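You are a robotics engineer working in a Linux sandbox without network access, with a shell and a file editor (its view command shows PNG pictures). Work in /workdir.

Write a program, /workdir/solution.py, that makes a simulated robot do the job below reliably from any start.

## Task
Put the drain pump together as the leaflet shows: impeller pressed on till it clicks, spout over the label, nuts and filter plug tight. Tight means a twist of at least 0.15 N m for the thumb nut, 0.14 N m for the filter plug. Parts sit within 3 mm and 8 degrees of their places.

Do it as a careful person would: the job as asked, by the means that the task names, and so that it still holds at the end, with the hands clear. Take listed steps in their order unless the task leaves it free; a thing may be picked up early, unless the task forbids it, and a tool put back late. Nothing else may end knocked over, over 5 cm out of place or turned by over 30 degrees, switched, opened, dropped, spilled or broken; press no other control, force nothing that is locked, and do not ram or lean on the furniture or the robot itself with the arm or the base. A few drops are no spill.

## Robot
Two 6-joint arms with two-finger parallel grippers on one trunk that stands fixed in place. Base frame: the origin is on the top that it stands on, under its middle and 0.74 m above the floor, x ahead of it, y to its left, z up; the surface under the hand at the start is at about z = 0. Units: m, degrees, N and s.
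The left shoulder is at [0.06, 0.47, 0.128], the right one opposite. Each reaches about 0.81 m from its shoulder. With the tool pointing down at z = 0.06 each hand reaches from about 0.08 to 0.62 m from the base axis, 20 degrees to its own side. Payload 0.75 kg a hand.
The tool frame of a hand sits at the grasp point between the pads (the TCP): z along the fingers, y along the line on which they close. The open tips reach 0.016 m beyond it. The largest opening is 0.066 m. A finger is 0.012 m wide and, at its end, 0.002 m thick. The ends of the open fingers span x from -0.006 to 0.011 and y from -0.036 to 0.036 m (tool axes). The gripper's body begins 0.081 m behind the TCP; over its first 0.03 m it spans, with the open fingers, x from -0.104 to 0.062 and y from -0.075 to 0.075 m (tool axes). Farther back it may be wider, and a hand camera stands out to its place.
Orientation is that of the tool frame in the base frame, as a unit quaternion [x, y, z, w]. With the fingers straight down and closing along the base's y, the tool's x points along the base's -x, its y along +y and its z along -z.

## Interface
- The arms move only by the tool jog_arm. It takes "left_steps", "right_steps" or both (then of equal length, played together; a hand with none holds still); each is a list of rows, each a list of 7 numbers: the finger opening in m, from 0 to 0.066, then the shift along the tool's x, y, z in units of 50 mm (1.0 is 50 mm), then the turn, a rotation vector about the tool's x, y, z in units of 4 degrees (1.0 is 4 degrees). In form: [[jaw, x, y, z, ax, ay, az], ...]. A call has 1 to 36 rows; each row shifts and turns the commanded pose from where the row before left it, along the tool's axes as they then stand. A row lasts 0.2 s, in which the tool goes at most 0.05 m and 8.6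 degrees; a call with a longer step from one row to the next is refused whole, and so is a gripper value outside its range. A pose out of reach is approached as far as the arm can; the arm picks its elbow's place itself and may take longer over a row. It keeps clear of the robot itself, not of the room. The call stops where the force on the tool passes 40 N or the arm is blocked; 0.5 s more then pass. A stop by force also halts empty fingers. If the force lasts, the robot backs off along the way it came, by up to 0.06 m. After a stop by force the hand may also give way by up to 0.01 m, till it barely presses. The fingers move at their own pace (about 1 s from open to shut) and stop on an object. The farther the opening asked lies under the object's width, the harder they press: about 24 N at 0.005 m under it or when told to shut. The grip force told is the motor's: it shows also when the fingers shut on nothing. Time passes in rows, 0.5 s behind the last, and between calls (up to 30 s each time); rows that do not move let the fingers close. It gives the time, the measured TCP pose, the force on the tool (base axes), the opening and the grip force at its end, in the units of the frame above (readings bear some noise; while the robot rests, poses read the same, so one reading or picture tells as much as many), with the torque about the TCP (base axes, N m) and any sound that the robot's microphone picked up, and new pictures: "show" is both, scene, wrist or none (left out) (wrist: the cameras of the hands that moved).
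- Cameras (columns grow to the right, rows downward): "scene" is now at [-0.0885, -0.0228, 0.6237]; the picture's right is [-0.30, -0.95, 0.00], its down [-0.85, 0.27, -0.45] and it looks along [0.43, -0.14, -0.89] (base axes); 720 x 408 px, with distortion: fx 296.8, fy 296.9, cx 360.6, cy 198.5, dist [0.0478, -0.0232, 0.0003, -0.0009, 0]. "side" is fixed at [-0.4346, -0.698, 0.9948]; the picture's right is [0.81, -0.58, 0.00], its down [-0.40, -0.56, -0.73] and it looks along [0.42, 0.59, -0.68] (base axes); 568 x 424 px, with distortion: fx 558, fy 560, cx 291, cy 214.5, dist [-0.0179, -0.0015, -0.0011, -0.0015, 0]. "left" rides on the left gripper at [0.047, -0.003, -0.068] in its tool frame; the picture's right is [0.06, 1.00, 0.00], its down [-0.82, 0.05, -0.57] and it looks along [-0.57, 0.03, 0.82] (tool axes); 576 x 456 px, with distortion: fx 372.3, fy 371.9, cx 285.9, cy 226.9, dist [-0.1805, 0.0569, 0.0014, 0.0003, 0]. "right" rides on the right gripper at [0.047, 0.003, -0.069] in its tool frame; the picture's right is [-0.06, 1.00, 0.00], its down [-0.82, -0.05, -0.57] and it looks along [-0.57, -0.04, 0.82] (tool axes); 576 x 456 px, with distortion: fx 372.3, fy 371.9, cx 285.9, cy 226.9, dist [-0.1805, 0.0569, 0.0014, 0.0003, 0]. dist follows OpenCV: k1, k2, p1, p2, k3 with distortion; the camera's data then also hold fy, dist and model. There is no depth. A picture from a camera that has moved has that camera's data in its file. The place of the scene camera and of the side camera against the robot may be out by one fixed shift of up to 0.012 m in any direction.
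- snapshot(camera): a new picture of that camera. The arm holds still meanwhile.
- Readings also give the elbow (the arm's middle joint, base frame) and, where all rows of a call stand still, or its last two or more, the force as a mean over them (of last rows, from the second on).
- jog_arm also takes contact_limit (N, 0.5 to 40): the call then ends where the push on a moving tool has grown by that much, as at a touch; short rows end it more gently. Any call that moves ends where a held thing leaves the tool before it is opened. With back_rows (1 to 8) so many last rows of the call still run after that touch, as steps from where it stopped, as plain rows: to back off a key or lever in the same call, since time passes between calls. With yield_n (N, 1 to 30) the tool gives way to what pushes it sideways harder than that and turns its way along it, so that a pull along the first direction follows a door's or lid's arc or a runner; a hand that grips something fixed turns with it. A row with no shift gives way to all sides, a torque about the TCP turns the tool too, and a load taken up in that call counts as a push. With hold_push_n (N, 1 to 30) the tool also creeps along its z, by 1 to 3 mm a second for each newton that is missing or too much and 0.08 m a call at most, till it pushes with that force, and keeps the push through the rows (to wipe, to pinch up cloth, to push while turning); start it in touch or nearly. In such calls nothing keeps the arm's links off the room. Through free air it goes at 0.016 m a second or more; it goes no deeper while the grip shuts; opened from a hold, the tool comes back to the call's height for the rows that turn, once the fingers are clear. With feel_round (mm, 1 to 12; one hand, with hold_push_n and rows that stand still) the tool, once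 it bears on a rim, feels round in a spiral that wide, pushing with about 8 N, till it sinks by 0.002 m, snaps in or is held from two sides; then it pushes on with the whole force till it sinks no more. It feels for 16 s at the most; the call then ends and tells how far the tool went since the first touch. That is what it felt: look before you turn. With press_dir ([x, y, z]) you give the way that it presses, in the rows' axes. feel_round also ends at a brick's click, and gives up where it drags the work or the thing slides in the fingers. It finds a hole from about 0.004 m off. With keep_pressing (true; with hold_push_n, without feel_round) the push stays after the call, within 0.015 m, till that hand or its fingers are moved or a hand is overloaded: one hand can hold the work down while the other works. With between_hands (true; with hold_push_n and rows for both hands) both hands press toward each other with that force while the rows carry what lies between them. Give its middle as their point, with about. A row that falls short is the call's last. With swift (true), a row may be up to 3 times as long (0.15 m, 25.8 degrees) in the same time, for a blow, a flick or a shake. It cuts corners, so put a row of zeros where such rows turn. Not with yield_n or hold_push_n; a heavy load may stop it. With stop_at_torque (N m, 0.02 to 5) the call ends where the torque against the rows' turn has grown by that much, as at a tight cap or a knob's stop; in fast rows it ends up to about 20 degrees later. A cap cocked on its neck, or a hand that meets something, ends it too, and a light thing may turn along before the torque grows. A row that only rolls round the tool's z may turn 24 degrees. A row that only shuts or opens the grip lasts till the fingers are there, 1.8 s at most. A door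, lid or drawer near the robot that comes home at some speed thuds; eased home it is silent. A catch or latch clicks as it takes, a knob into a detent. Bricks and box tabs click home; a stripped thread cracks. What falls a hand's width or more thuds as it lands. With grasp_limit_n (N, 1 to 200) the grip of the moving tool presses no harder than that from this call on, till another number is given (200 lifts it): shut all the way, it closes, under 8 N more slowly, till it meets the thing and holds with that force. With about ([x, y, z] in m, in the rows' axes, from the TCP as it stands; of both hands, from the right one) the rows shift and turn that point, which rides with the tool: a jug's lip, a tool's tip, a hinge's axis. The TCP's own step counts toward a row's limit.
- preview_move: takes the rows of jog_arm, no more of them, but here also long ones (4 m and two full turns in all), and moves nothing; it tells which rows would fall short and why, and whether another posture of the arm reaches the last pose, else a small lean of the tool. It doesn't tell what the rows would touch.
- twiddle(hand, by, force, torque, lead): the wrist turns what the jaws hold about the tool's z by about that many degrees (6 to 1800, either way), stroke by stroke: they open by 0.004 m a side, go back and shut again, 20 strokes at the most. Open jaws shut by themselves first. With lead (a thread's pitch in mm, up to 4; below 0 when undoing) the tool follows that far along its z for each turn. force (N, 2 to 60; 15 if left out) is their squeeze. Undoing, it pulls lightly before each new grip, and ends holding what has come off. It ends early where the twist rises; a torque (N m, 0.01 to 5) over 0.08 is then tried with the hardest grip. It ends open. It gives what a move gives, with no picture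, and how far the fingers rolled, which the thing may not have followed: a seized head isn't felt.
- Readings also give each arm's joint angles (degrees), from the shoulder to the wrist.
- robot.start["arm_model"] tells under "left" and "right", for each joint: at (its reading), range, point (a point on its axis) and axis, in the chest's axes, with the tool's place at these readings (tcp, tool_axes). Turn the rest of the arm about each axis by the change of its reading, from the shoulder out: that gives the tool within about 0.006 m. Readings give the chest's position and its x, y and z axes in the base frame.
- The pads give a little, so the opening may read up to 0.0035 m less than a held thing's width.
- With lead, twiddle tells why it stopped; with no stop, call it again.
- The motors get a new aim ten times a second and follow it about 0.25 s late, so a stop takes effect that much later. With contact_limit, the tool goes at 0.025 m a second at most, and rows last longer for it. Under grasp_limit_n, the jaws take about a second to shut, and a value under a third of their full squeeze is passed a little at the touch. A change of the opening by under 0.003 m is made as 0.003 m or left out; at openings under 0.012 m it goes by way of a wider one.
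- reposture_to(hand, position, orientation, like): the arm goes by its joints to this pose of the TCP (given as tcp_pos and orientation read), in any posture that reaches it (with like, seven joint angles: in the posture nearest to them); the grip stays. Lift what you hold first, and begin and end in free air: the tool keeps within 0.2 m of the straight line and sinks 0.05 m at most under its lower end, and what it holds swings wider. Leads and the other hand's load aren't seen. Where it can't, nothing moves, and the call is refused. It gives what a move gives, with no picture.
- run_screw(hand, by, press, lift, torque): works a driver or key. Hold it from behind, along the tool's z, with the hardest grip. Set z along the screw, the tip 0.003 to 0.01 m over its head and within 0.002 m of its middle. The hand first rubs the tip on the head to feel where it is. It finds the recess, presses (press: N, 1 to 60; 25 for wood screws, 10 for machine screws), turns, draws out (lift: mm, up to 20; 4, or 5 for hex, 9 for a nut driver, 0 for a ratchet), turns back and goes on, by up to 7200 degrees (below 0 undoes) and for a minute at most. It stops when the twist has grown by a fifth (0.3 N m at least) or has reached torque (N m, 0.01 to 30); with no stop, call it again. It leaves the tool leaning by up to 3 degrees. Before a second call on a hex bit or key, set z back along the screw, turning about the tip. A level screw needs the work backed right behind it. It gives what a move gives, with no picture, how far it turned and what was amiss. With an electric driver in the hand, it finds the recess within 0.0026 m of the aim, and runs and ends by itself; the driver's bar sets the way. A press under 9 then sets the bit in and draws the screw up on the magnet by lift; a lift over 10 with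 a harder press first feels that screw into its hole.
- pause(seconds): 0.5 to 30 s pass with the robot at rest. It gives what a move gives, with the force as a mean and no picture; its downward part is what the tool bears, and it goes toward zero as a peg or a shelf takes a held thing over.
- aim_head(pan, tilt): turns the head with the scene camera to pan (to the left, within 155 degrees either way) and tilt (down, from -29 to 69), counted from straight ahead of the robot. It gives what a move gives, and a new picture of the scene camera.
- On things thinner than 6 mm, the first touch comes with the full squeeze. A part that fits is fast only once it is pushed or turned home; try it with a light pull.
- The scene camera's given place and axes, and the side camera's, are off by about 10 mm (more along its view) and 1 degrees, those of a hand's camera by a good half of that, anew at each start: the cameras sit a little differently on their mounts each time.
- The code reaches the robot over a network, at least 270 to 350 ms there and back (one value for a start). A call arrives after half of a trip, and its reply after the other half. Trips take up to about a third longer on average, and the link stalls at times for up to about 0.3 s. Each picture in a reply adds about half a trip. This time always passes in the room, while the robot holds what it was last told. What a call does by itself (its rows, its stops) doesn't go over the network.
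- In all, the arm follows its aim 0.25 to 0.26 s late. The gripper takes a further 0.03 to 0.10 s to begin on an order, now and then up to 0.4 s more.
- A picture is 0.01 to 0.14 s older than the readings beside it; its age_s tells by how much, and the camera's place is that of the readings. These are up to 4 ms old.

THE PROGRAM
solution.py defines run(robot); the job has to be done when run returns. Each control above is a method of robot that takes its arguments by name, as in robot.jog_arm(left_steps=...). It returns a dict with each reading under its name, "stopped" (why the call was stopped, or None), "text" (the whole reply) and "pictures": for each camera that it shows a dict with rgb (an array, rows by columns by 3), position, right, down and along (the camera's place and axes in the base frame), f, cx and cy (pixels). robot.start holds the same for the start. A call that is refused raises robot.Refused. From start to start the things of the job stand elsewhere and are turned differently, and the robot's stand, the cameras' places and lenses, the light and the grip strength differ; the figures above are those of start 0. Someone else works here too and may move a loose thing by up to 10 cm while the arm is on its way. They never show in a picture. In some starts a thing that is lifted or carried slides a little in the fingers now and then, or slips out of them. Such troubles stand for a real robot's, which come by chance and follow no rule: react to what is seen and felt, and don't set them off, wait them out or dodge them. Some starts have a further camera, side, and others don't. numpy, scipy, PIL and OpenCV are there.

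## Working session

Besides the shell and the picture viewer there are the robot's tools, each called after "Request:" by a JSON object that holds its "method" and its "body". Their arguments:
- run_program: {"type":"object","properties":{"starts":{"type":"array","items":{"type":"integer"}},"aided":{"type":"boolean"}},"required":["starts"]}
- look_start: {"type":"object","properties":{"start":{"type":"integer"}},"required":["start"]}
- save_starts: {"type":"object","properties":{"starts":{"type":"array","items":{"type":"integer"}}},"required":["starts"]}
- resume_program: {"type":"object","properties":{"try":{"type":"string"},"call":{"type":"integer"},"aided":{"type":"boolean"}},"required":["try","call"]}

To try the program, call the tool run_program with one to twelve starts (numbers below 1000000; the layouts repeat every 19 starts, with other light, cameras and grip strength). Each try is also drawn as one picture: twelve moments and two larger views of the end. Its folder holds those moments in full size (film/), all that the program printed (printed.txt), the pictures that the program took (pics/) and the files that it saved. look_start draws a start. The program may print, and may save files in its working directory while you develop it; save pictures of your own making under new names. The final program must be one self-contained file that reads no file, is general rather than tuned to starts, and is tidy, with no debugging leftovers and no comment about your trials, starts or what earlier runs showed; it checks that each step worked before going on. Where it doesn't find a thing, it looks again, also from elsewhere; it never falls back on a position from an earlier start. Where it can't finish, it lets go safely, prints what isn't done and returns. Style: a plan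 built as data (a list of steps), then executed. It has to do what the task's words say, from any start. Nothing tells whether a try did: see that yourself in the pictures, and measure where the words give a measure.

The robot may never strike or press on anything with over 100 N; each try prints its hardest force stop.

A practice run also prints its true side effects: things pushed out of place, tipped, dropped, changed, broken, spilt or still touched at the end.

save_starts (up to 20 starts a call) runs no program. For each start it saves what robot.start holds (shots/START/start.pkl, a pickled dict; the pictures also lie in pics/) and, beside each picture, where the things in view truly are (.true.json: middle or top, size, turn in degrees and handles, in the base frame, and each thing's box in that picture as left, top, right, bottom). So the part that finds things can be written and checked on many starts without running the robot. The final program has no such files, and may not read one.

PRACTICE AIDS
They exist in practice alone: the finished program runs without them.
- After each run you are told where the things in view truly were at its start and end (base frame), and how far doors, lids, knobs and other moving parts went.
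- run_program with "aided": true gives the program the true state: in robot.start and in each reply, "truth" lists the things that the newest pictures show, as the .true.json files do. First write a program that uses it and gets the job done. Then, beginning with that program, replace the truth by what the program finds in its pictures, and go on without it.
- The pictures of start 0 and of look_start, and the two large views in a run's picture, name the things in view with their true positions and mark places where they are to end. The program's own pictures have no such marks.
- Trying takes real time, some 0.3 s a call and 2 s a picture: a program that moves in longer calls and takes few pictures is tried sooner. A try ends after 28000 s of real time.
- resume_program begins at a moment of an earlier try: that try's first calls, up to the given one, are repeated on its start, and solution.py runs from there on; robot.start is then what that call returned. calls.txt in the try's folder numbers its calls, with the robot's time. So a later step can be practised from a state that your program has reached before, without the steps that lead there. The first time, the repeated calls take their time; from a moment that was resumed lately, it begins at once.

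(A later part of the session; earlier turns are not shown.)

```bash
cd /workdir; cat src/30_things.py src/40_filter.py src/50_arm.py
```

```text
# ---------------------------------------------------------------- the things, in mm

@dataclass(eq=False)
class Shape:
    solids: list
    height: float
    radius: float
    period: float = 0.0            # of its symmetry about z; 0 if it is round
    rests: tuple = (0.0,)          # heights over its board at which it may lie
    stand: Tube = None             # the room that its stand takes up on the board
    tint: str = "any"              # the cue of the patch as which it shows from afar
    girth: float = 25.0            # and that patch's radius
    reversible: bool = False       # whether it is the same either way up
    bulk: float = 0.5              # the share of its height at which the middle of its bulk lies

    def middle(self):
        return self.bulk * self.height * UP

    def size(self):
        return (self.radius ** 2 * self.height / 2) ** (1 / 3)


UNDERSIDE = frame(axes=np.diag([1.0, -1.0, -1.0]))


# The motor's frame: x from the label to the coil, y along the studs, z up from the table.
FLANGE = 55.0
SPIGOT_TOP = 59.6
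STUD_SPAN = 47.0
STUD_TOP = 87.0
MOTOR_FLANGE = Block((-37.1, -60.2, 49.3), (37.1, 60.2, FLANGE), "dark")
MOTOR_BASE = Block((-55, -74.9, 0.3), (55, 74.9, 4.3), "grey", pitch=5, weight=0.5)
MOTOR = Shape([
    MOTOR_FLANGE,
    MOTOR_BASE,
    Tube(26.08, FLANGE, SPIGOT_TOP, "any", bore=22.35, weight=0.7),
    Spot(10.77, FLANGE),
    Tube(3.0, FLANGE, STUD_TOP - 1, "any", at=(0, STUD_SPAN), weight=0.2),
    Tube(3.0, FLANGE, STUD_TOP - 1, "any", at=(0, -STUD_SPAN), weight=0.2),
    Block((-32, -33.4, 4), (30, 33.4, 49.3), "any", weight=0),
    Block((30, -25.8, 7), (50, 25.8, 37), "orange", pitch=2.5, weight=0.5),
], STUD_TOP, 70, 360 * DEG)

BOARD_TOP = 11.0
BOARD_HALF = 98.9
BOARD = Shape([Block((-BOARD_HALF, -BOARD_HALF, 3), (BOARD_HALF, BOARD_HALF, BOARD_TOP), "pale blue", pitch=5)],
              BOARD_TOP, 140, 90 * DEG)
# The room of the leaflet's easel, in the frame of the left board, behind which it stands.
EASEL = Placed(Block((0, -150, -20), (250, 370, 300), "any"), frame((130, 0, 0), rotation((0, 20 * DEG, 0))))

ROTOR = Shape([Tube(9.85, 0, 30, "dark", face="light"), Tube(4.0, 30, 58.5, "any", weight=0.5), Spot(2.9, 60, cue="any", weight=3)],
              60, 10, stand=Tube(17, 0, 11, "any"), tint="dark", girth=12, bulk=0.3)
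PLATE = Shape([Tube(21.5, 0, 4, "light"), Tube(10.45, 4, 13, "yellow"), Spot(4.4, 13), Placed(Spot(4.4, 0), UNDERSIDE)],
              13, 21.5, tint="yellow", girth=11)
SEAL = Shape([Tube(9.35, 0, 9, "blue"), Spot(4.25, 9, weight=0.5), Placed(Spot(4.25, 0, weight=0.5), UNDERSIDE)],
             9, 9.5, tint="blue", girth=9, reversible=True)
IMPELLER = Shape([Tube(8.5, 0, 13.5, "yellow")]
                 + [Placed(Block((8.5, -1.29, 2), (19, 1.29, 11.3), "yellow", pitch=2.2), upright((0, 0, 0), k * 90 * DEG))
                    for k in range(4)], 14, 19, 90 * DEG, tint="yellow", girth=13, reversible=True)
GASKET = Shape([Tube(34.5, 0, 6, "red", bore=27.1)], 6, 34.5, rests=(8.0, 0.0), stand=Tube(38, 0, 6.5, "any"),
               tint="red", girth=35, reversible=True)

EAR_TOP = 6.6
NECK_TOP = 66.0
SPOUT = frame((0, 0, 23.7), rotation((0, -90 * DEG, 0)))
HOUSING = Shape([
    Tube(34.7, 2, 5.4, "white", weight=0.5),
    Tube(28.7, 5.4, 43.65, "white"),
    Tube(20.1, 43.65, NECK_TOP, "white"),
    Spot(15.43, NECK_TOP, weight=2),
    Block((-11.1, 31, 2), (11.1, 62, EAR_TOP), "white"),
    Block((-11.1, -62, 2), (11.1, -31, EAR_TOP), "white"),
    Spot(3.5, EAR_TOP, (0, STUD_SPAN), weight=2),
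    Spot(3.5, EAR_TOP, (0, -STUD_SPAN), weight=2),
    Placed(Spot(26, -2), UNDERSIDE),
    Placed(Spot(3.5, -2, (0, STUD_SPAN), weight=2), UNDERSIDE),
    Placed(Spot(3.5, -2, (0, -STUD_SPAN), weight=2), UNDERSIDE),
    Placed(Tube(10.65, 28, 56.5, "white"), SPOUT),
    Placed(Spot(7.6, 56.5, weight=2), SPOUT),
], NECK_TOP, 63, 360 * DEG)
NUT = Shape([Tube(12.0, 4.9, 14.85, "yellow"), Spot(2.9, 14.85, cue="any", weight=2), Tube(8.7, 0, 4.9, "yellow"),
             Placed(Spot(2.9, 0, weight=2), UNDERSIDE)], 15, 12.5, tint="yellow", girth=12)
PLUG = Shape([Tube(21.5, 26.5, 41.2, "teal", weight=0.5), Spot(19.9, 42, cue="any", weight=1.5),
              Tube(14.0, 0, 26.5, "teal", weight=0.5)], 42, 22,
             rests=(4.0, 0.0), stand=Tube(20, 0, 29, "any"), tint="teal", girth=22, bulk=0.6)

TRUNK = Block((-999, -160, -9), (35, 160, 999), "any")    # the room of the robot's trunk

TIP = 15.7       # how far the fingertips reach beyond the TCP
PAD = 3.8        # the middle of the fingertips along the tool's x
WIDEST = 66.0


class Fingers:
    """Both fingers as a solid in the tool's frame."""

    def __init__(self, opening):
        self.opening = opening

    def holds(self, points, margin):
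        x, y, up = points[..., 0], np.abs(points[..., 1]) - self.opening / 2, TIP - points[..., 2]
        return np.min([up, x + 1.15 + 0.35 * up, 8.8 + 0.2 * up - x, y - 0.1 * up, 1.6 + 0.44 * up - y], axis=0) > -margin


def finger_outline(opening):
    """The edges of both fingers in the tool's frame."""
    runs = []
    for side in (1, -1):
        for start, end, outward, count in (
                ((-1.15, 0, TIP), (-16.85, 4.4, -30), (-1, -1, 0), 22),
                ((-1.15, 0, TIP), (8.8, 0, TIP), (0, -1, 0.3), 7),
                ((8.8, 1.6, TIP), (17.86, 21.9, -30), (1, 0.3, 0), 22)):
            points = (np.linspace(start, end, count + 2)[1:-1] + (0, opening / 2, 0)) * (1, side, 1)
            runs.append((points, np.tile(unit(points[-1] - points[0]), (count, 1)),
                         np.tile(np.multiply(outward, (1, side, 1)), (count, 1)),
                         np.tile(CUES["dark"], (count, 1)), np.ones(count)))
    return Outline(*(np.concatenate(column) for column in zip(*runs)))


@cache
def hand_hull(opening):
    """Points on the outside of the fingers and under the gripper's body and camera, in the tool's frame."""
    fingers = [(x, side * (opening / 2 + y), TIP - up) for up in range(0, 72, 4) for side in (1, -1)
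               for x in np.linspace(-1.2 - 0.42 * up, 8.8 + 0.3 * up, 4) for y in (0.1 * up, 1.6 + 0.44 * up)]
    body = [(x, y, -81) for x in np.linspace(-104, 62, 12) for y in np.linspace(-75, 75, 11) if x > -50 or abs(y) < 35]
    camera = [(x, y, -58) for x in (35, 50, 65) for y in (-18, 0, 18)]
    return np.array(fingers + body + camera)


def finger_shadows(opening):
    """Each finger's silhouette from the hand's camera, as a polygon in the tool's frame."""
    corners = np.array([(-30, 8, -66), (-16.85, 4.4, -30), (-1.15, 0, TIP), (8.8, 0, TIP), (8.8, 1.6, TIP),
                        (13.3, 11.8, -7), (17.9, 21.9, -30), (27, 28, -38), (24, 45, -45), (0, 70, -60)])
    dense = np.concatenate([np.linspace(a, b, 5) for a, b in zip(corners, corners[1:])])
    return [(dense + (0, opening / 2, 0)) * (1, side, 1) for side in (1, -1)]


# ---------------------------------------------------------------- what is known

class Belief:
    """A Kalman filter over named groups of numbers."""

    def __init__(self):
        self.mean, self.covariance, self.slices = np.zeros(0), np.zeros((0, 0)), {}

    def __getitem__(self, name):
        return self.mean[self.slices[name]]

    def start(self, name, mean, deviations):
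        """Sets a group anew, apart from all others."""
        if name not in self.slices:
            self.slices[name] = slice(len(self.mean), len(self.mean) + len(mean))
            self.mean, self.covariance = np.pad(self.mean, (0, len(mean))), np.pad(self.covariance, (0, len(mean)))
        self.fade(name, 0.0, deviations)
        self.mean[self.slices[name]] = mean

    def fade(self, name, keep, deviations):
        """Lets a group drift toward zero, where it scatters by `deviations`."""
        group = self.slices[name]
        self.mean[group] *= keep
        self.covariance[group] *= keep
        self.covariance[:, group] *= keep
        self.loosen(name, np.sqrt(1 - keep ** 2) * np.asarray(deviations))

    def loosen(self, name, deviations):
        group = self.slices[name]
        self.covariance[group, group] += np.diag(np.square(deviations))

    def expect(self, pose_now, names, radius):
        """What a camera should see of a thing of this radius: the pose that `pose_now()` makes of the
        named groups, its covariance with what blurred edges add, and its slopes."""
        pose, slopes = pose_now(), np.zeros((6, len(self.mean)))
        back = inverse(pose)
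        for index in np.concatenate([np.arange(len(self.mean))[self.slices[name]] for name in names]):
            self.mean[index] += 1e-5
            change = back @ pose_now()
            self.mean[index] -= 1e-5
            slopes[:, index] = change[(0, 1, 2, 2, 0, 1), (3, 3, 3, 1, 2, 0)] / 1e-5
        blur = 0.0008 * np.linalg.norm(pose[:3, 3])
        noise = spread(blur, blur, blur, blur / radius / DEG, blur / radius / DEG)
        noise[:3, :3] += np.outer(back[:3, 3], back[:3, 3]) * (blur / radius) ** 2
        return pose, slopes @ self.covariance @ slopes.T + noise, slopes

    def learn(self, expectation, match):
        """Takes in a match that was found with this expectation as its prior."""
        pose, covariance, slopes = expectation
        gain = self.covariance @ slopes.T @ np.linalg.inv(covariance)
        after = np.linalg.inv(np.linalg.inv(covariance) + match.information)
        self.mean += gain @ unstep(inverse(pose) @ match.pose)
        self.covariance -= gain @ (covariance - after) @ gain.T


# ---------------------------------------------------------------- the arms

class Trouble(Exception):
    """A step did not go as it should."""


class FellShort(Trouble):
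    """The arm has stopped short of a pose, to keep clear of the robot."""


class Link:
    """The robot, its latest readings and what it has heard."""

    def __init__(self, robot):
        self.robot, self.reply, self.listeners, self.sounds = robot, robot.start, [], []

    def call(self, control, **arguments):
        try:
            reply = getattr(self.robot, control)(**arguments)
        except self.robot.Refused as refusal:
            raise Trouble(f"{control} was refused: {refusal}") from refusal
        self.reply = {**self.reply, **reply}
        self.sounds += [text for text in reply["text"].splitlines() if text.startswith("heard")]
        [note(text) for text in reply["text"].splitlines() if text.startswith(("heard", "stopped", "row")) and control != "preview_move"]  # dev
        for listener in self.listeners:
            listener()
        return self.reply

    def picture(self, camera):
        self.call("pause", seconds=0.5)
        return Picture(self.call("snapshot", camera=camera)["pictures"][camera])


class Arm:
    """One arm in terms of its motors' angles. It aims beyond each joint's goal by what friction will hold back."""

    JOINTS = [0, 1, 3, 4, 5, 6]
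    STIFFNESS = 250e3    # of a joint, in N mm a radian
    # How far a joint trails its aim when it moves either way, and how much more for each mm of its level reach.
    TRAIL = {1: np.radians([0.3, 0.3, -0.05, 0.25, 0.35, 0.3]), -1: np.radians([-0.3, -0.1, 0, -0.25, -0.3, -0.3])}
    SAG = {1: np.radians([0, -0.001, 0, 0, 0, 0]), -1: np.radians([0, -0.0046, -0.0036, 0, 0, 0])}

    def __init__(self, link, side):
        self.link, self.side = link, side
        model = link.reply["arm_model"][side]
        chest = self.read_pose()[:3, 3] - 1000 * np.array(model["tcp"])
        self.zero = np.radians(model["at"])[self.JOINTS]
        self.limits = np.radians(model["range"])[self.JOINTS]
        self.axes = unit(np.array(model["axis"]))[self.JOINTS]
        self.points = 1000 * np.array(model["point"])[self.JOINTS] + chest
        self.home = frame(self.read_pose()[:3, 3], Rotation.from_matrix(np.transpose(model["tool_axes"])).as_matrix())
        self.trail = {way: trail.copy() for way, trail in self.TRAIL.items()}
        self.aim, self.jaw, self.drag = self.read_pose(), WIDEST, 0.02
        self.joints = self.read_joints()

    def reading(self, name):
        return self.link.reply[f"{self.side}_{name}"]

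    def read_pose(self):
        return frame(1000 * np.array(self.reading("tcp_pos")), Rotation.from_quat(self.reading("orientation")).as_matrix())

    def read_joints(self):
        """The joint angles, made finer by the pose that is read with them."""
        joints = np.radians(self.reading("joint angles"))[self.JOINTS]
        pose, slopes = self.forward(joints)
        weights = 1 / np.array([0.07] * 3 + [8e-4] * 3)
        system = np.r_[slopes * weights[:, None], np.eye(6) / 6e-4]
        misfit = np.r_[weights * self.gap(pose, self.read_pose()), np.zeros(6)]
        return joints + np.linalg.lstsq(system, misfit, rcond=None)[0]

    @staticmethod
    def gap(pose, goal):
        return np.r_[goal[:3, 3] - pose[:3, 3], rotvec(goal[:3, :3] @ pose[:3, :3].T)]

    def forward(self, joints):
        """The tool's pose and its slopes by the joints."""
        chain, axes, points = np.eye(4), np.empty((6, 3)), np.empty((6, 3))
        for k, (axis, point) in enumerate(zip(self.axes, self.points)):
            axes[k], points[k] = chain[:3, :3] @ axis, carry(chain, point)
            turn = rotation(axis * (joints[k] - self.zero[k]))
            chain = chain @ frame(point - turn @ point, turn)
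        pose = chain @ self.home
        return pose, np.r_[np.cross(axes, pose[:3, 3] - points).T, axes.T]

    def solve(self, goal, joints):
        for _ in range(40):
            pose, slopes = self.forward(joints)
            change = np.linalg.lstsq(slopes, self.gap(pose, goal), rcond=None)[0]
            size = np.abs(change).max()
            joints = joints + change * min(1, 0.3 / (size + 1e-12))
            if size < 1e-4:
                break
        if size > 1e-4 or (joints < self.limits[:, 0]).any() or (joints > self.limits[:, 1]).any():
            raise Trouble(f"the {self.side} arm cannot reach a pose")
        return joints

    def play(self, rows, **options):
        for first in range(0, len(rows), 36):
            reply = self.link.call("jog_arm", **{f"{self.side}_steps": rows[first:first + 36]}, **options)
            if reply["stopped"] or "out of reach" in reply["text"]:
                self.reposture(self.joints)
                raise Trouble(reply["stopped"]) if reply["stopped"] else FellShort(f"the {self.side} arm has fallen short")

    def send(self, aims, **options):
        """Plays commanded poses as rows."""
        rows = []
        for aim in aims:
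            for pose in line(self.aim, aim, 48, 8.3 * DEG):
                rows.append(self.row(self.aim, pose))
                self.aim = pose
        self.play(rows, **options)

    def row(self, start, goal):
        change = unstep(inverse(start) @ goal)
        return [self.jaw / 1000, *map(float, change[:3] / 50), *map(float, change[3:] / DEG / 4)]

    def can_follow(self, path):
        """Asks the robot, which also keeps clear of itself."""
        aims = [self.aim] + [self.aim_for(joints) for joints in path[::-len(path) // 12][::-1]]
        reply = self.link.call("preview_move", **{f"{self.side}_steps": list(map(self.row, aims, aims[1:]))})
        return "every row is in reach" in reply["text"]

    def twirl(self, *moves, **options):
        """Plays moves of (opening, shift, roll) along and about the tool's z. A bare roll stirs no other joint."""
        rows = []
        for self.jaw, shift, roll in moves:
            count = int(abs(roll) / (12.5 * DEG)) + 1
            rows += [[self.jaw / 1000, 0, 0, float(shift / count / 50), 0, 0, float(roll / count / DEG / 4)]] * count
            self.aim = self.aim @ upright((0, 0, shift), roll)
        self.play(rows, **options)

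    def twist(self):
        """The torque against a clockwise roll beyond the wrist's own drag, in N m."""
        return -self.read_pose()[:3, 2] @ self.reading("wrist_torque") - self.drag

    def aim_for(self, joints, ways=0, push=0.0):
        """The pose to command, so that joints moving these ways end at these angles and push down with this force."""
        levers = self.forward(joints)[1][2]
        ahead, back = (self.trail[way] + self.SAG[way] * np.abs(levers) for way in (1, -1))
        return self.forward(joints + (ahead + back) / 2 + ways * (ahead - back) / 2 - push * levers / self.STIFFNESS)[0]

    def follow(self, path, learn=True, push=0.0):
        """Takes the joints along a path. In free air it learns from where they end how far they trail."""
        start, aims = self.joints, []
        goal, turned, ways = start, start, np.zeros(6)
        for joints in path:
            moves = np.abs(joints - goal) > 0.03 * DEG
            turned = np.where(moves & (ways * (joints - goal) < 0), goal, turned)
            ways, goal = np.where(moves, np.sign(joints - goal), ways), np.where(moves, joints, goal)
            aims.append(self.aim_for(goal, ways, push))
        self.send(aims + aims[-1:])
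        trace("follow", self.side, "err", self.gap(self.forward(goal)[0], self.read_pose())[:3], "dq", (self.joints - goal) / DEG, "ways", ways, "F", self.reading("contact_force"))  # dev
        if np.linalg.norm(self.gap(self.forward(goal)[0], self.read_pose())[:3]) > 20:
            self.reposture(self.joints)
            raise Trouble(f"the {self.side} arm has not got to its goal")
        if learn:
            telling = (turned == start) | (np.abs(goal - turned) > 1.5 * DEG)
            for way in (1, -1):
                self.trail[way] += 0.25 * (telling & (ways == way)) * np.clip(goal - self.joints, -DEG, DEG)

    def reposture(self, joints):
        """Goes by the joints; this also makes the commanded pose known again."""
        self.aim = self.aim_for(joints)
        like = np.array(self.reading("joint angles"))
        like[self.JOINTS] = joints / DEG
        self.link.call("reposture_to", hand=self.side, position=(self.aim[:3, 3] / 1000).tolist(),
                       orientation=Rotation.from_matrix(self.aim[:3, :3]).as_quat().tolist(), like=like.tolist())
```

```bash
cd /workdir; cat src/60_hand.py src/70_bench.py
```

```text
DOWN = frame(axes=np.diag([-1.0, 1.0, -1.0]))
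PINCH = frame((PAD, 0, TIP - 3))
SLACK = [0.7] * 3 + [0.2 * DEG] * 3


class Hand(Arm):
    """An arm in terms of where its tool truly is, as its camera has shown."""

    def __init__(self, link, belief, side):
        super().__init__(link, side)
        self.belief, self.inward = belief, -1 if side == "left" else 1
        self.names = self.offsets, self.slack, self.skew = [f"{side} {name}" for name in ("offsets", "slack", "skew")]
        belief.start(self.offsets, np.zeros(6), np.radians([1.5, 1, 1, 2.5, 2.5, 2.5]))
        belief.start(self.slack, np.zeros(6), SLACK)
        belief.start(self.skew, np.zeros(6), [5, 5, 8] + [0.5 * DEG] * 3)
        picture = Picture(link.reply["pictures"][side])
        self.given_mount = inverse(self.read_pose()) @ picture.camera
        self.load, self.hold, self.slip, self.guise = None, np.eye(4), f"{side} slip", f"{side} guise"
        self.quality = 0.0    # with which the load's shape last fitted a picture
        link.listeners.append(self.update)

    def update(self):
        before, self.joints = self.joints, self.read_joints()
        self.belief.fade(self.slack, np.exp(-np.linalg.norm(self.joints - before) / (40 * DEG)), SLACK)

    def pose(self):
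        return self.forward(self.joints + self.belief[self.offsets])[0] @ step(self.belief[self.slack])

    def mount(self):
        return self.given_mount @ step(self.belief[self.skew])

    def camera(self):
        return self.pose() @ self.mount()

    def held(self):
        """The pose of the load in the tool's frame."""
        return PINCH @ step(self.belief[self.slip]) @ inverse(PINCH) @ self.hold

    def take(self, part, hold):
        """Notes a new load. Its guise is the small error with which its shape fits the camera's pictures."""
        self.load, self.hold, self.quality = part, hold, 0.7
        part.lose()
        self.belief.start(self.slip, np.zeros(6), [0.7, 0.3, 0.6, 0.4 * DEG, 0.4 * DEG, 1.5 * DEG])
        tilt = 0.7 / max(part.shape.radius, part.shape.height)
        self.belief.start(self.guise, np.zeros(6), [0.25, 0.25, 0.4, tilt, tilt, 1e-3])

    def let_go(self):
        self.load.last = self.pose() @ self.held()
        self.load = None

    def hull(self):
        """Points on the outside of the hand and its load, in the tool's frame."""
        points = hand_hull(max(self.jaw, self.opening()))
        return np.r_[points, carry(self.held(), skin(*self.load.shape.solids))] if self.load else points

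    def foot(self):
        """The height of the load's foot."""
        return (self.pose() @ self.held())[2, 3]

    def lowest(self):
        """The height of the load's lowest point."""
        return carry(self.pose() @ self.held(), skin(*self.load.shape.solids))[:, 2].min()

    def tips(self):
        """The height of the fingertips."""
        return carry(self.pose(), (PAD, 0, TIP))[2]

    def vantage(self, point, distance, yaw=0.0, lean=0.0):
        """The pose from which the camera faces a point; a lean makes it look more steeply down."""
        pose = upright((0, 0, 0), yaw) @ frame(axes=rotation((0, lean, 0))) @ DOWN
        return shifted(pose, point - carry(pose @ self.given_mount, (0, 0, distance)))

    def opening(self):
        return 1000 * self.reading("grip_width")

    def path(self, poses):
        """The motors' angles for true poses of the tool."""
        offsets, back, path = self.belief[self.offsets], inverse(step(self.belief[self.slack])), [self.joints]
        for pose in poses:
            path.append(self.solve(pose @ back, path[-1] + offsets) - offsets)
        return path[1:]

    def reaches(self, *goals):
        try:
            return self.can_follow(self.path(self.route(goals, 60.0)))
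        except Trouble:
            return False

    def route(self, goals, stride):
        return [pose for start, goal in zip((self.pose(), *goals), goals) for pose in line(start, goal, stride)]

    def move(self, *goals, stride=25.0, **options):
        self.follow(self.path(self.route(goals, stride)), **options)

    def relax(self):
        """Takes back the push on whatever the tool touches."""
        self.move(self.pose(), learn=False)

    def approach(self, goal, tolerance=0.5, tries=5):
        """Comes down onto a pose, each time from the same side, until it stands close enough."""
        aside = unit(np.cross(UP, goal[:3, 3] - self.points[0]))
        for _ in range(tries):
            self.move(shifted(goal, 6 * UP + 2 * aside), stride=4)
            self.move(goal, stride=3)
            error = (self.pose() - goal)[:3, 3]
            if np.hypot(*error[:2]) < tolerance and abs(error[2]) < 1 + tolerance:
                break
        note("approach", _ + 1, error)  # dev

    def rise(self, by, stride=8.0):
        self.move(shifted(self.pose(), by * UP), stride=stride, learn=False)

    def grip(self, opening, **options):
        self.jaw = opening
        self.send([self.aim], **options)

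    def shut(self, force):
        """Closes the fingers, and waits till they have stopped."""
        before = np.inf
        while self.opening() < before - 0.7:
            before = self.opening()
            self.grip(0, grasp_limit_n=force)

    def play(self, rows, **options):
        try:
            super().play(rows, **options)
        finally:
            self.feel_load()

    def feel_load(self):
        if self.load and self.opening() < 1.5:
            name = self.load.name
            self.let_go()
            raise Trouble(f"the {name} has slipped out of the fingers")

    def picture(self):
        """A picture of the hand's camera, with the fingers masked."""
        picture = self.link.picture(self.side)
        self.feel_load()
        self.mask(picture)
        picture.camera = self.camera()
        return picture

    def mask(self, picture):
        for shadow in finger_shadows(self.opening()):
            corners = picture.pixels(carry(inverse(self.mount()), shadow))
            cv2.fillPoly(picture.hidden, [corners.astype(np.int32)], 1.0)
        picture.hidden = cv2.dilate(picture.hidden, np.ones((7, 7)))

    def find_fingers(self, picture):
        """Learns how the camera sits on the hand."""
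        picture.hidden[:] = 0
        edges = finger_outline(self.opening())
        expectation = self.belief.expect(lambda: inverse(self.mount()), [self.skew], 60)
        match = locate(picture, lambda pose: edges, *expectation[:2])
        if match.quality > 0.6:
            self.belief.learn(expectation, match)
        self.mask(picture)
        note("fingers", self.side, match.quality, self.belief[self.skew][:3])  # dev
        return match.quality > 0.6


# ---------------------------------------------------------------- finding things

SLIDE = [1.5, 0.3, 2.5, 1 * DEG, 4 * DEG, 3 * DEG]    # how a load may shift in the fingers


class Thing:
    """A thing on the table or on its carrier."""

    def __init__(self, belief, name, shape):
        self.belief, self.name, self.shape = belief, name, shape
        self.known, self.carrier, self.axes = False, None, np.eye(3)
        self.turns = 0.0                 # by which it has been screwed down
        self.first = self.last = None    # its poses when it was first and last lost sight of
        self.upset = False               # whether it may have fallen over

    def names(self):
        return [self.name] + (self.carrier.names() if self.carrier else [])

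    def put(self, pose, across, up, yaw, tilt=0.0, carrier=None):
        """Sets where the thing is, and how unsure that is in mm and degrees."""
        self.belief.start(self.name, [*pose[:3, 3], 0, 0, 0], np.sqrt(spread(across, across, up, tilt, yaw).diagonal()))
        self.known, self.carrier, self.axes = True, carrier, pose[:3, :3]

    def doubt(self, across, yaw):
        self.belief.loosen(self.name, [across, across, 0, 0, 0, yaw * DEG])

    def lose(self):
        self.last, self.known, self.carrier, self.turns = self.pose(), False, None, 0.0
        self.first = self.last if self.first is None else self.first

    def set_height(self, height):
        self.belief[self.name][2] = height

    def local(self):
        return frame(self.belief[self.name][:3], rotation(self.belief[self.name][3:]) @ self.axes)

    def pose(self):
        return self.carrier.pose() @ self.local() if self.carrier else self.local()

    def place(self):
        return self.pose()[:3, 3]

    def latest(self):
        """Its pose as last known; None if it has never been seen."""
        return self.pose() if self.known else self.last

    def stands(self):
        return tilt_of(self.pose()) < DEG


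class Bench:
    """The things of the job, and what the cameras tell of them."""

    def __init__(self, link, belief):
        self.link, self.belief = link, belief
        self.motor = Thing(belief, "motor", MOTOR)
        self.boards = {side: Thing(belief, f"{side} board", BOARD) for side in ("left", "right")}
        self.parts = {}

    def things(self):
        return [thing for thing in (self.motor, *self.parts.values()) if thing.known]

    def stands(self):
        """The stands on the boards, as solids and pose: they are where their parts were first found."""
        return [([part.shape.stand], frame((*(part.pose() if part.first is None else part.first)[:2, 3], BOARD_TOP)))
                for part in self.parts.values() if part.shape.stand and (part.known or part.first is not None)]

    def headroom(self):
        """A height that clears everything."""
        return 20 + max([STUD_TOP] + [thing.place()[2] + thing.shape.height for thing in self.things()])

    def ceiling(self, points):
        """The height at which each of these points clears what is known to lie below it."""
        heights = np.full(len(points), 38.0)
        for solids, pose in [(thing.shape.solids, thing.pose()) for thing in self.things()] + self.stands():
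            for solid in solids:
                outside = carry(pose, skin(solid))
                middle = (outside.min(0) + outside.max(0))[:2] / 2
                near = np.linalg.norm(points[:, :2] - middle, axis=1) < np.linalg.norm(outside[:, :2] - middle, axis=1).max() + 18
                heights[near] = np.maximum(heights[near], outside[:, 2].max() + 15)
        return heights

    def crowding(self, tool, opening):
        """How much the ground and the things are in the way of the hand. A stand right below it does not count."""
        hull = hand_hull(opening)
        points, pinch = carry(tool, hull), (tool @ PINCH)[:2, 3]
        others = [(thing.shape.solids, thing.pose()) for thing in self.things()]
        others += [(solids, pose) for solids, pose in self.stands() if np.linalg.norm(pose[:2, 3] - pinch) > solids[0].radius]
        room = points[:, 2] - self.ground(points) - 0.04 * np.linalg.norm(hull, axis=1)
        return 6 * max(1 - room.min(), 0) + sum(
            weight * solid.holds(carry(inverse(pose), points), margin).any()
            for solids, pose in others for solid in solids for margin, weight in ((0, 9), (2, 3), (5, 1)))

    def free_spot(self, side):
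        """The spot of a board that is farthest from everything on it."""
        taken = [(thing.place(), thing.shape.radius) for thing in self.things()]
        taken += [(pose[:3, 3], solids[0].radius) for solids, pose in self.stands()]
        spots = carry(self.boards[side].pose(), [(x, y, 0) for x in range(-60, 61, 20) for y in range(-60, 61, 20)])
        return max(spots, key=lambda spot: min(np.linalg.norm((spot - place)[:2]) - radius for place, radius in taken))

    def survey(self, picture):
        """Finds the boards and the motor in a picture of the scene camera."""
        def best(shape, centre, reach, gap, least):
            back = inverse(picture.camera)
            matches = [locate(picture, seen_as(shape.solids), back @ pose, spread(10, 10, 10, 1.2, 6), 3)
                       for pose in sweep(picture, picture.camera, shape, centre, reach, lambda spots: 0, gap)]
            note("survey", np.array([match.score for match in matches]))  # dev
            poses = [picture.camera @ match.pose for match in sorted(matches, key=lambda match: -match.score)
                     if match.score > least]
            return [upright(pose[:3, 3] * (1, 1, 0), yaw_of(pose)) for pose in poses]

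        boards = best(BOARD, (250, 0), 450, 5, 0.6)[:2]
        if len(boards) < 2:
            return False
        middle = (boards[0] + boards[1])[:2, 3] / 2
        motors = best(MOTOR, middle, 100, 3, 0.48) or best(MOTOR, middle, 350, 3, 0.48)
        if not motors:
            return False
        self.motor.put(motors[0], 15, 0.3, 2)
        for board, pose in zip(self.boards.values(), sorted(boards, key=lambda pose: -pose[1, 3])):
            board.put(upright(pose[:3, 3], wrap(yaw_of(pose), BOARD.period)), 15, 0.3, 2)
        return True

    def screens(self, hand, thing):
        """What may hide a thing from the hand's camera."""
        back, place = inverse(hand.camera()), (hand.pose() if thing is hand.load else thing.pose())[:3, 3]
        near = [(other.shape.solids, back @ other.pose()) for other in self.things() if other is not thing
                and np.linalg.norm(other.place() - place) < other.shape.radius + thing.shape.radius + 50]
        near += [(solids, back @ pose) for solids, pose in self.stands() if np.linalg.norm(pose[:3, 3] - place) < 70]
        if thing is hand.load:
            near.append(([Fingers(hand.opening())], inverse(hand.mount())))
        elif hand.load:
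            near.append((hand.load.shape.solids, inverse(hand.mount()) @ hand.held()))
        return near

    @staticmethod
    def in_view(hand, picture, thing):
        return picture.shows(picture.pixels(carry(inverse(hand.camera()), thing.place()))[None])[0]

    def observe(self, hand, picture, thing, least=0.45):
        """Looks for a thing where it is expected, and learns from it if it is there."""
        expectation = self.belief.expect(lambda: inverse(hand.camera()) @ thing.pose(), hand.names + thing.names(),
                                         thing.shape.radius)
        outline = seen_as(thing.shape.solids, self.screens(hand, thing))
        match = locate(picture, outline, *expectation[:2])
        good = match.quality > least and match.seen > 0.12
        show(picture, outline(match.pose), match.pose, f"{thing.name} {match.quality:.2f}")  # dev
        note("see", thing.name, "q", match.quality, "seen", match.seen, "d", unstep(inverse(expectation[0]) @ match.pose) / [1, 1, 1, DEG, DEG, DEG], "" if good else "MISSED")  # dev
        if good:
            self.belief.learn(expectation, match)
        return good

    def askew(self, hand, picture, thing):
        """How a thing lies shifted and tilted against its expected pose; None if it is not there."""
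        prior, outline = inverse(hand.camera()) @ thing.pose(), seen_as(thing.shape.solids, self.screens(hand, thing))
        play = thing.shape.radius / 10
        match = locate(picture, outline, prior, spread(min(play, 2), min(play, 2), 2.5, min(2 * play, 4), 8 if thing.shape.period else 0.1))
        show(picture, outline(match.pose), match.pose, f"askew {match.quality:.2f}")  # dev
        note("askew", thing.name, "q", match.quality, "seen", match.seen)  # dev
        return unstep(inverse(prior) @ match.pose) if match.quality > 0.45 and match.seen > 0.12 else None

    def track(self, hand, picture, thing):
        """Observes a loose thing that may have been nudged."""
        for across, yaw in ((0.3, 0.2), (3, 2), (10, 6)):
            thing.doubt(across, yaw if thing.shape.period or not thing.stands() else 0)
            if self.observe(hand, picture, thing, 0.45 if across < 1 else 0.52):
                return True
        return False

    def observe_load(self, hand, picture, least=0.35):
        """Sees how the load sits in the fingers, and whether it has slid there."""
        shape, picture = hand.load.shape, copy(picture)
        picture.hidden = np.zeros_like(picture.hidden)
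        outline = seen_as(shape.solids, self.screens(hand, hand.load))

        def look(belief):
            hand.belief = belief
            expectation = belief.expect(lambda: inverse(hand.mount()) @ hand.held() @ step(belief[hand.guise]),
                                        [hand.skew, hand.slip, hand.guise], shape.radius)
            hand.belief = self.belief
            return expectation, locate(picture, outline, *expectation[:2])

        looser = deepcopy(self.belief)
        looser.loosen(hand.slip, SLIDE)
        (expectation, match), slid = look(self.belief), look(looser)
        note("held", hand.load.name, "q", match.quality, slid[1].quality, "score", match.score, slid[1].score)  # dev
        if match.quality < 0.72 * hand.quality and slid[1].score > match.score + 0.1 and slid[1].quality > least:
            self.belief.loosen(hand.slip, SLIDE)
            expectation, match = slid
        good = match.quality > least
        show(picture, outline(match.pose), match.pose, f"held {match.quality:.2f}")  # dev
        if good:
            self.belief.learn(expectation, match)
            hand.quality = match.quality
        note("   slip", self.belief[hand.slip] / [1, 1, 1, DEG, DEG, DEG], "guise", self.belief[hand.guise] / [1, 1, 1, DEG, DEG, DEG], "SLID" if match is slid[1] else "", "" if good else "MISSED")  # dev
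        return good

    def ground(self, spots):
        """The height at which a thing would lie at these spots."""
        levels = [(board, BOARD.solids[0]) for board in self.boards.values()]
        levels += [(self.motor, MOTOR_BASE), (self.motor, MOTOR_FLANGE)]
        height = np.zeros(np.shape(spots)[:-1])
        for thing, block in levels:
            if thing.known:
                over = (np.abs(carry(inverse(thing.pose()), spots)[..., :2]) < block.high[:2]).all(-1)
                height = np.maximum(height, over * block.high[2])
        return height

    def search(self, hand, picture, part, centre, reach, least=0.5):
        """Looks for a part all over an area."""
        camera, back, shape = hand.camera(), inverse(hand.camera()), part.shape
        lift, turn = np.mean(shape.rests), 8 if shape.period else 0.1

        def fitted(pose):
            stand = [([shape.stand], back @ frame((*pose[:2, 3], BOARD_TOP)))] if shape.stand else []
            return locate(picture, seen_as(shape.solids, stand), back @ pose, spread(4, 4, 1 + lift, 0.7, turn), 3)

        def best(poses):
            matches = [fitted(pose) for pose in poses]
            note("search", part.name, [f'{m.score:.2f}@{(camera @ m.pose)[:2, 3].round()}' for m in matches][:4])  # dev
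            match = max(matches, key=lambda match: match.score)
            pose = camera @ match.pose
            return match.score, np.array([*pose[:2, 3], self.ground(pose[:3, 3]) + lift]), yaw_of(pose)

        taken = [other for other in self.things() if other is not part and other.shape is shape]
        poses = [pose for pose in sweep(picture, camera, shape, centre, reach, lambda spots: self.ground(spots) + lift,
                                        max(3, shape.radius / 9))
                 if all(np.linalg.norm((pose[:3, 3] - other.place())[:2]) > shape.radius for other in taken)]
        if not poses:
            return False
        score, place, yaw = best(poses)
        if shape.period:
            score, place, yaw = best(upright(place, yaw + by) for by in np.arange(0, shape.period, 30 * DEG))
        if score < least:
            return False
        part.put(upright(place, yaw), 6, 0.5 + lift, turn)
        part.known = self.observe(hand, picture, part)
        return part.known

    def outline_at(self, picture, shape, place):
        """The outline function of a shape at a place among the known things."""
        others = [(thing.shape.solids, thing.pose()) for thing in self.things()] + self.stands()
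        return seen_as(shape.solids, [(solids, inverse(picture.camera) @ pose) for solids, pose in others
                                      if np.linalg.norm((pose[:3, 3] - place)[:2]) < 120])

    def vacant(self, spots, shape):
        """Which of these spots may be the middle of a part that is missing."""
        taken = TRUNK.holds(spots, 0) | EASEL.holds(carry(inverse(self.boards["left"].pose()), spots), -35)
        for thing in self.things():
            for solid in thing.shape.solids:
                taken |= solid.holds(carry(inverse(thing.pose()), spots), 9 if thing.shape is shape else -4.5)
        return ~taken

    def glimpses(self, picture, part, centre):
        """The two likeliest poses of a part that may lie anyhow round a centre, each with its promise."""
        shape, found = part.shape, []
        ticks = np.arange(-220, 221, shape.girth / 3)
        spots = centre + np.array([(x, y, 0) for x in ticks for y in ticks])
        spots[:, 2] = self.ground(spots) + min(shape.middle()[2], shape.radius)
        spots = spots[self.vacant(spots, shape) & picture.shows(picture.pixels(carry(inverse(picture.camera), spots))[None])[0]]
        near = centre if part.last is None else part.last[:3, 3]
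        merits = picture.patches(shape, spots) - np.linalg.norm((spots - near)[:, :2], axis=1) / 1500
        while len(found) < 5 and len(spots):
            spot = spots[merits.argmax()]
            views = [(picture, self.outline_at(picture, shape, spot))]
            score, pose = tumble(views, shape, spot, 0.6 * shape.size(), self.ground(spot))
            found.append((score + merits.max() / 3, pose))
            note("glimpse", part.name, spot, merits.max(), score)  # dev
            apart = np.linalg.norm((spots - spot)[:, :2], axis=1) > 1.6 * shape.girth
            spots, merits = spots[apart], merits[apart]
        return sorted(found, key=lambda entry: -entry[0])[:2]

    def identify(self, pictures, part, guess):
        """Makes out from close pictures whether a part lies near a guessed pose, and how."""
        shape, ticks = part.shape, np.arange(-24, 25, 2.0)
        place = carry(guess, shape.middle())
        spots = place + np.array([(x, y, z) for x in ticks for y in ticks for z in ticks])
        merits = np.mean([picture.patches(shape, spots) for picture in pictures], axis=0)
        centre = spots[(merits * self.vacant(spots, shape) - np.linalg.norm(spots - place, axis=1) / 400).argmax()]
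        views = [(picture, self.outline_at(picture, shape, centre)) for picture in pictures]
        score, pose = max(tumble(views, shape, centre, 0.5 * shape.size(), self.ground(centre)),
                          fit_all(views, shape, guess), key=lambda entry: entry[0])
        middle = carry(pose, shape.middle())
        merit = np.mean([picture.patches(shape, middle[None]) for picture in pictures])
        note("identify", part.name, place.round(), middle.round(), "tilt", tilt_of(pose) / DEG, "score", score, "merit", merit)  # dev
        [show(p, outline(inverse(p.camera) @ pose), inverse(p.camera) @ pose, f"tumble {score:.2f}") for p, outline in views]  # dev
        if score < 0.38 or score + merit / 3 < 0.5 or not self.vacant(middle[None], shape)[0]:
            return False
        pose = shifted(pose, np.clip(self.ground(middle) - carry(pose, skin(*shape.solids))[:, 2].min(), 0, 3) * UP)
        if shape.reversible and tilt_of(pose) > 90 * DEG:
            pose = pose @ shifted(UNDERSIDE, shape.height * UP)
        if tilt_of(pose) < max(2.5 / shape.radius, 4 * DEG):
            part.put(upright(middle - shape.middle(), yaw_of(pose)), 2, 1.5, 3 if shape.period else 0.1)
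        else:
            part.put(pose, 2, 2, 3, tilt=3)
        return True
```

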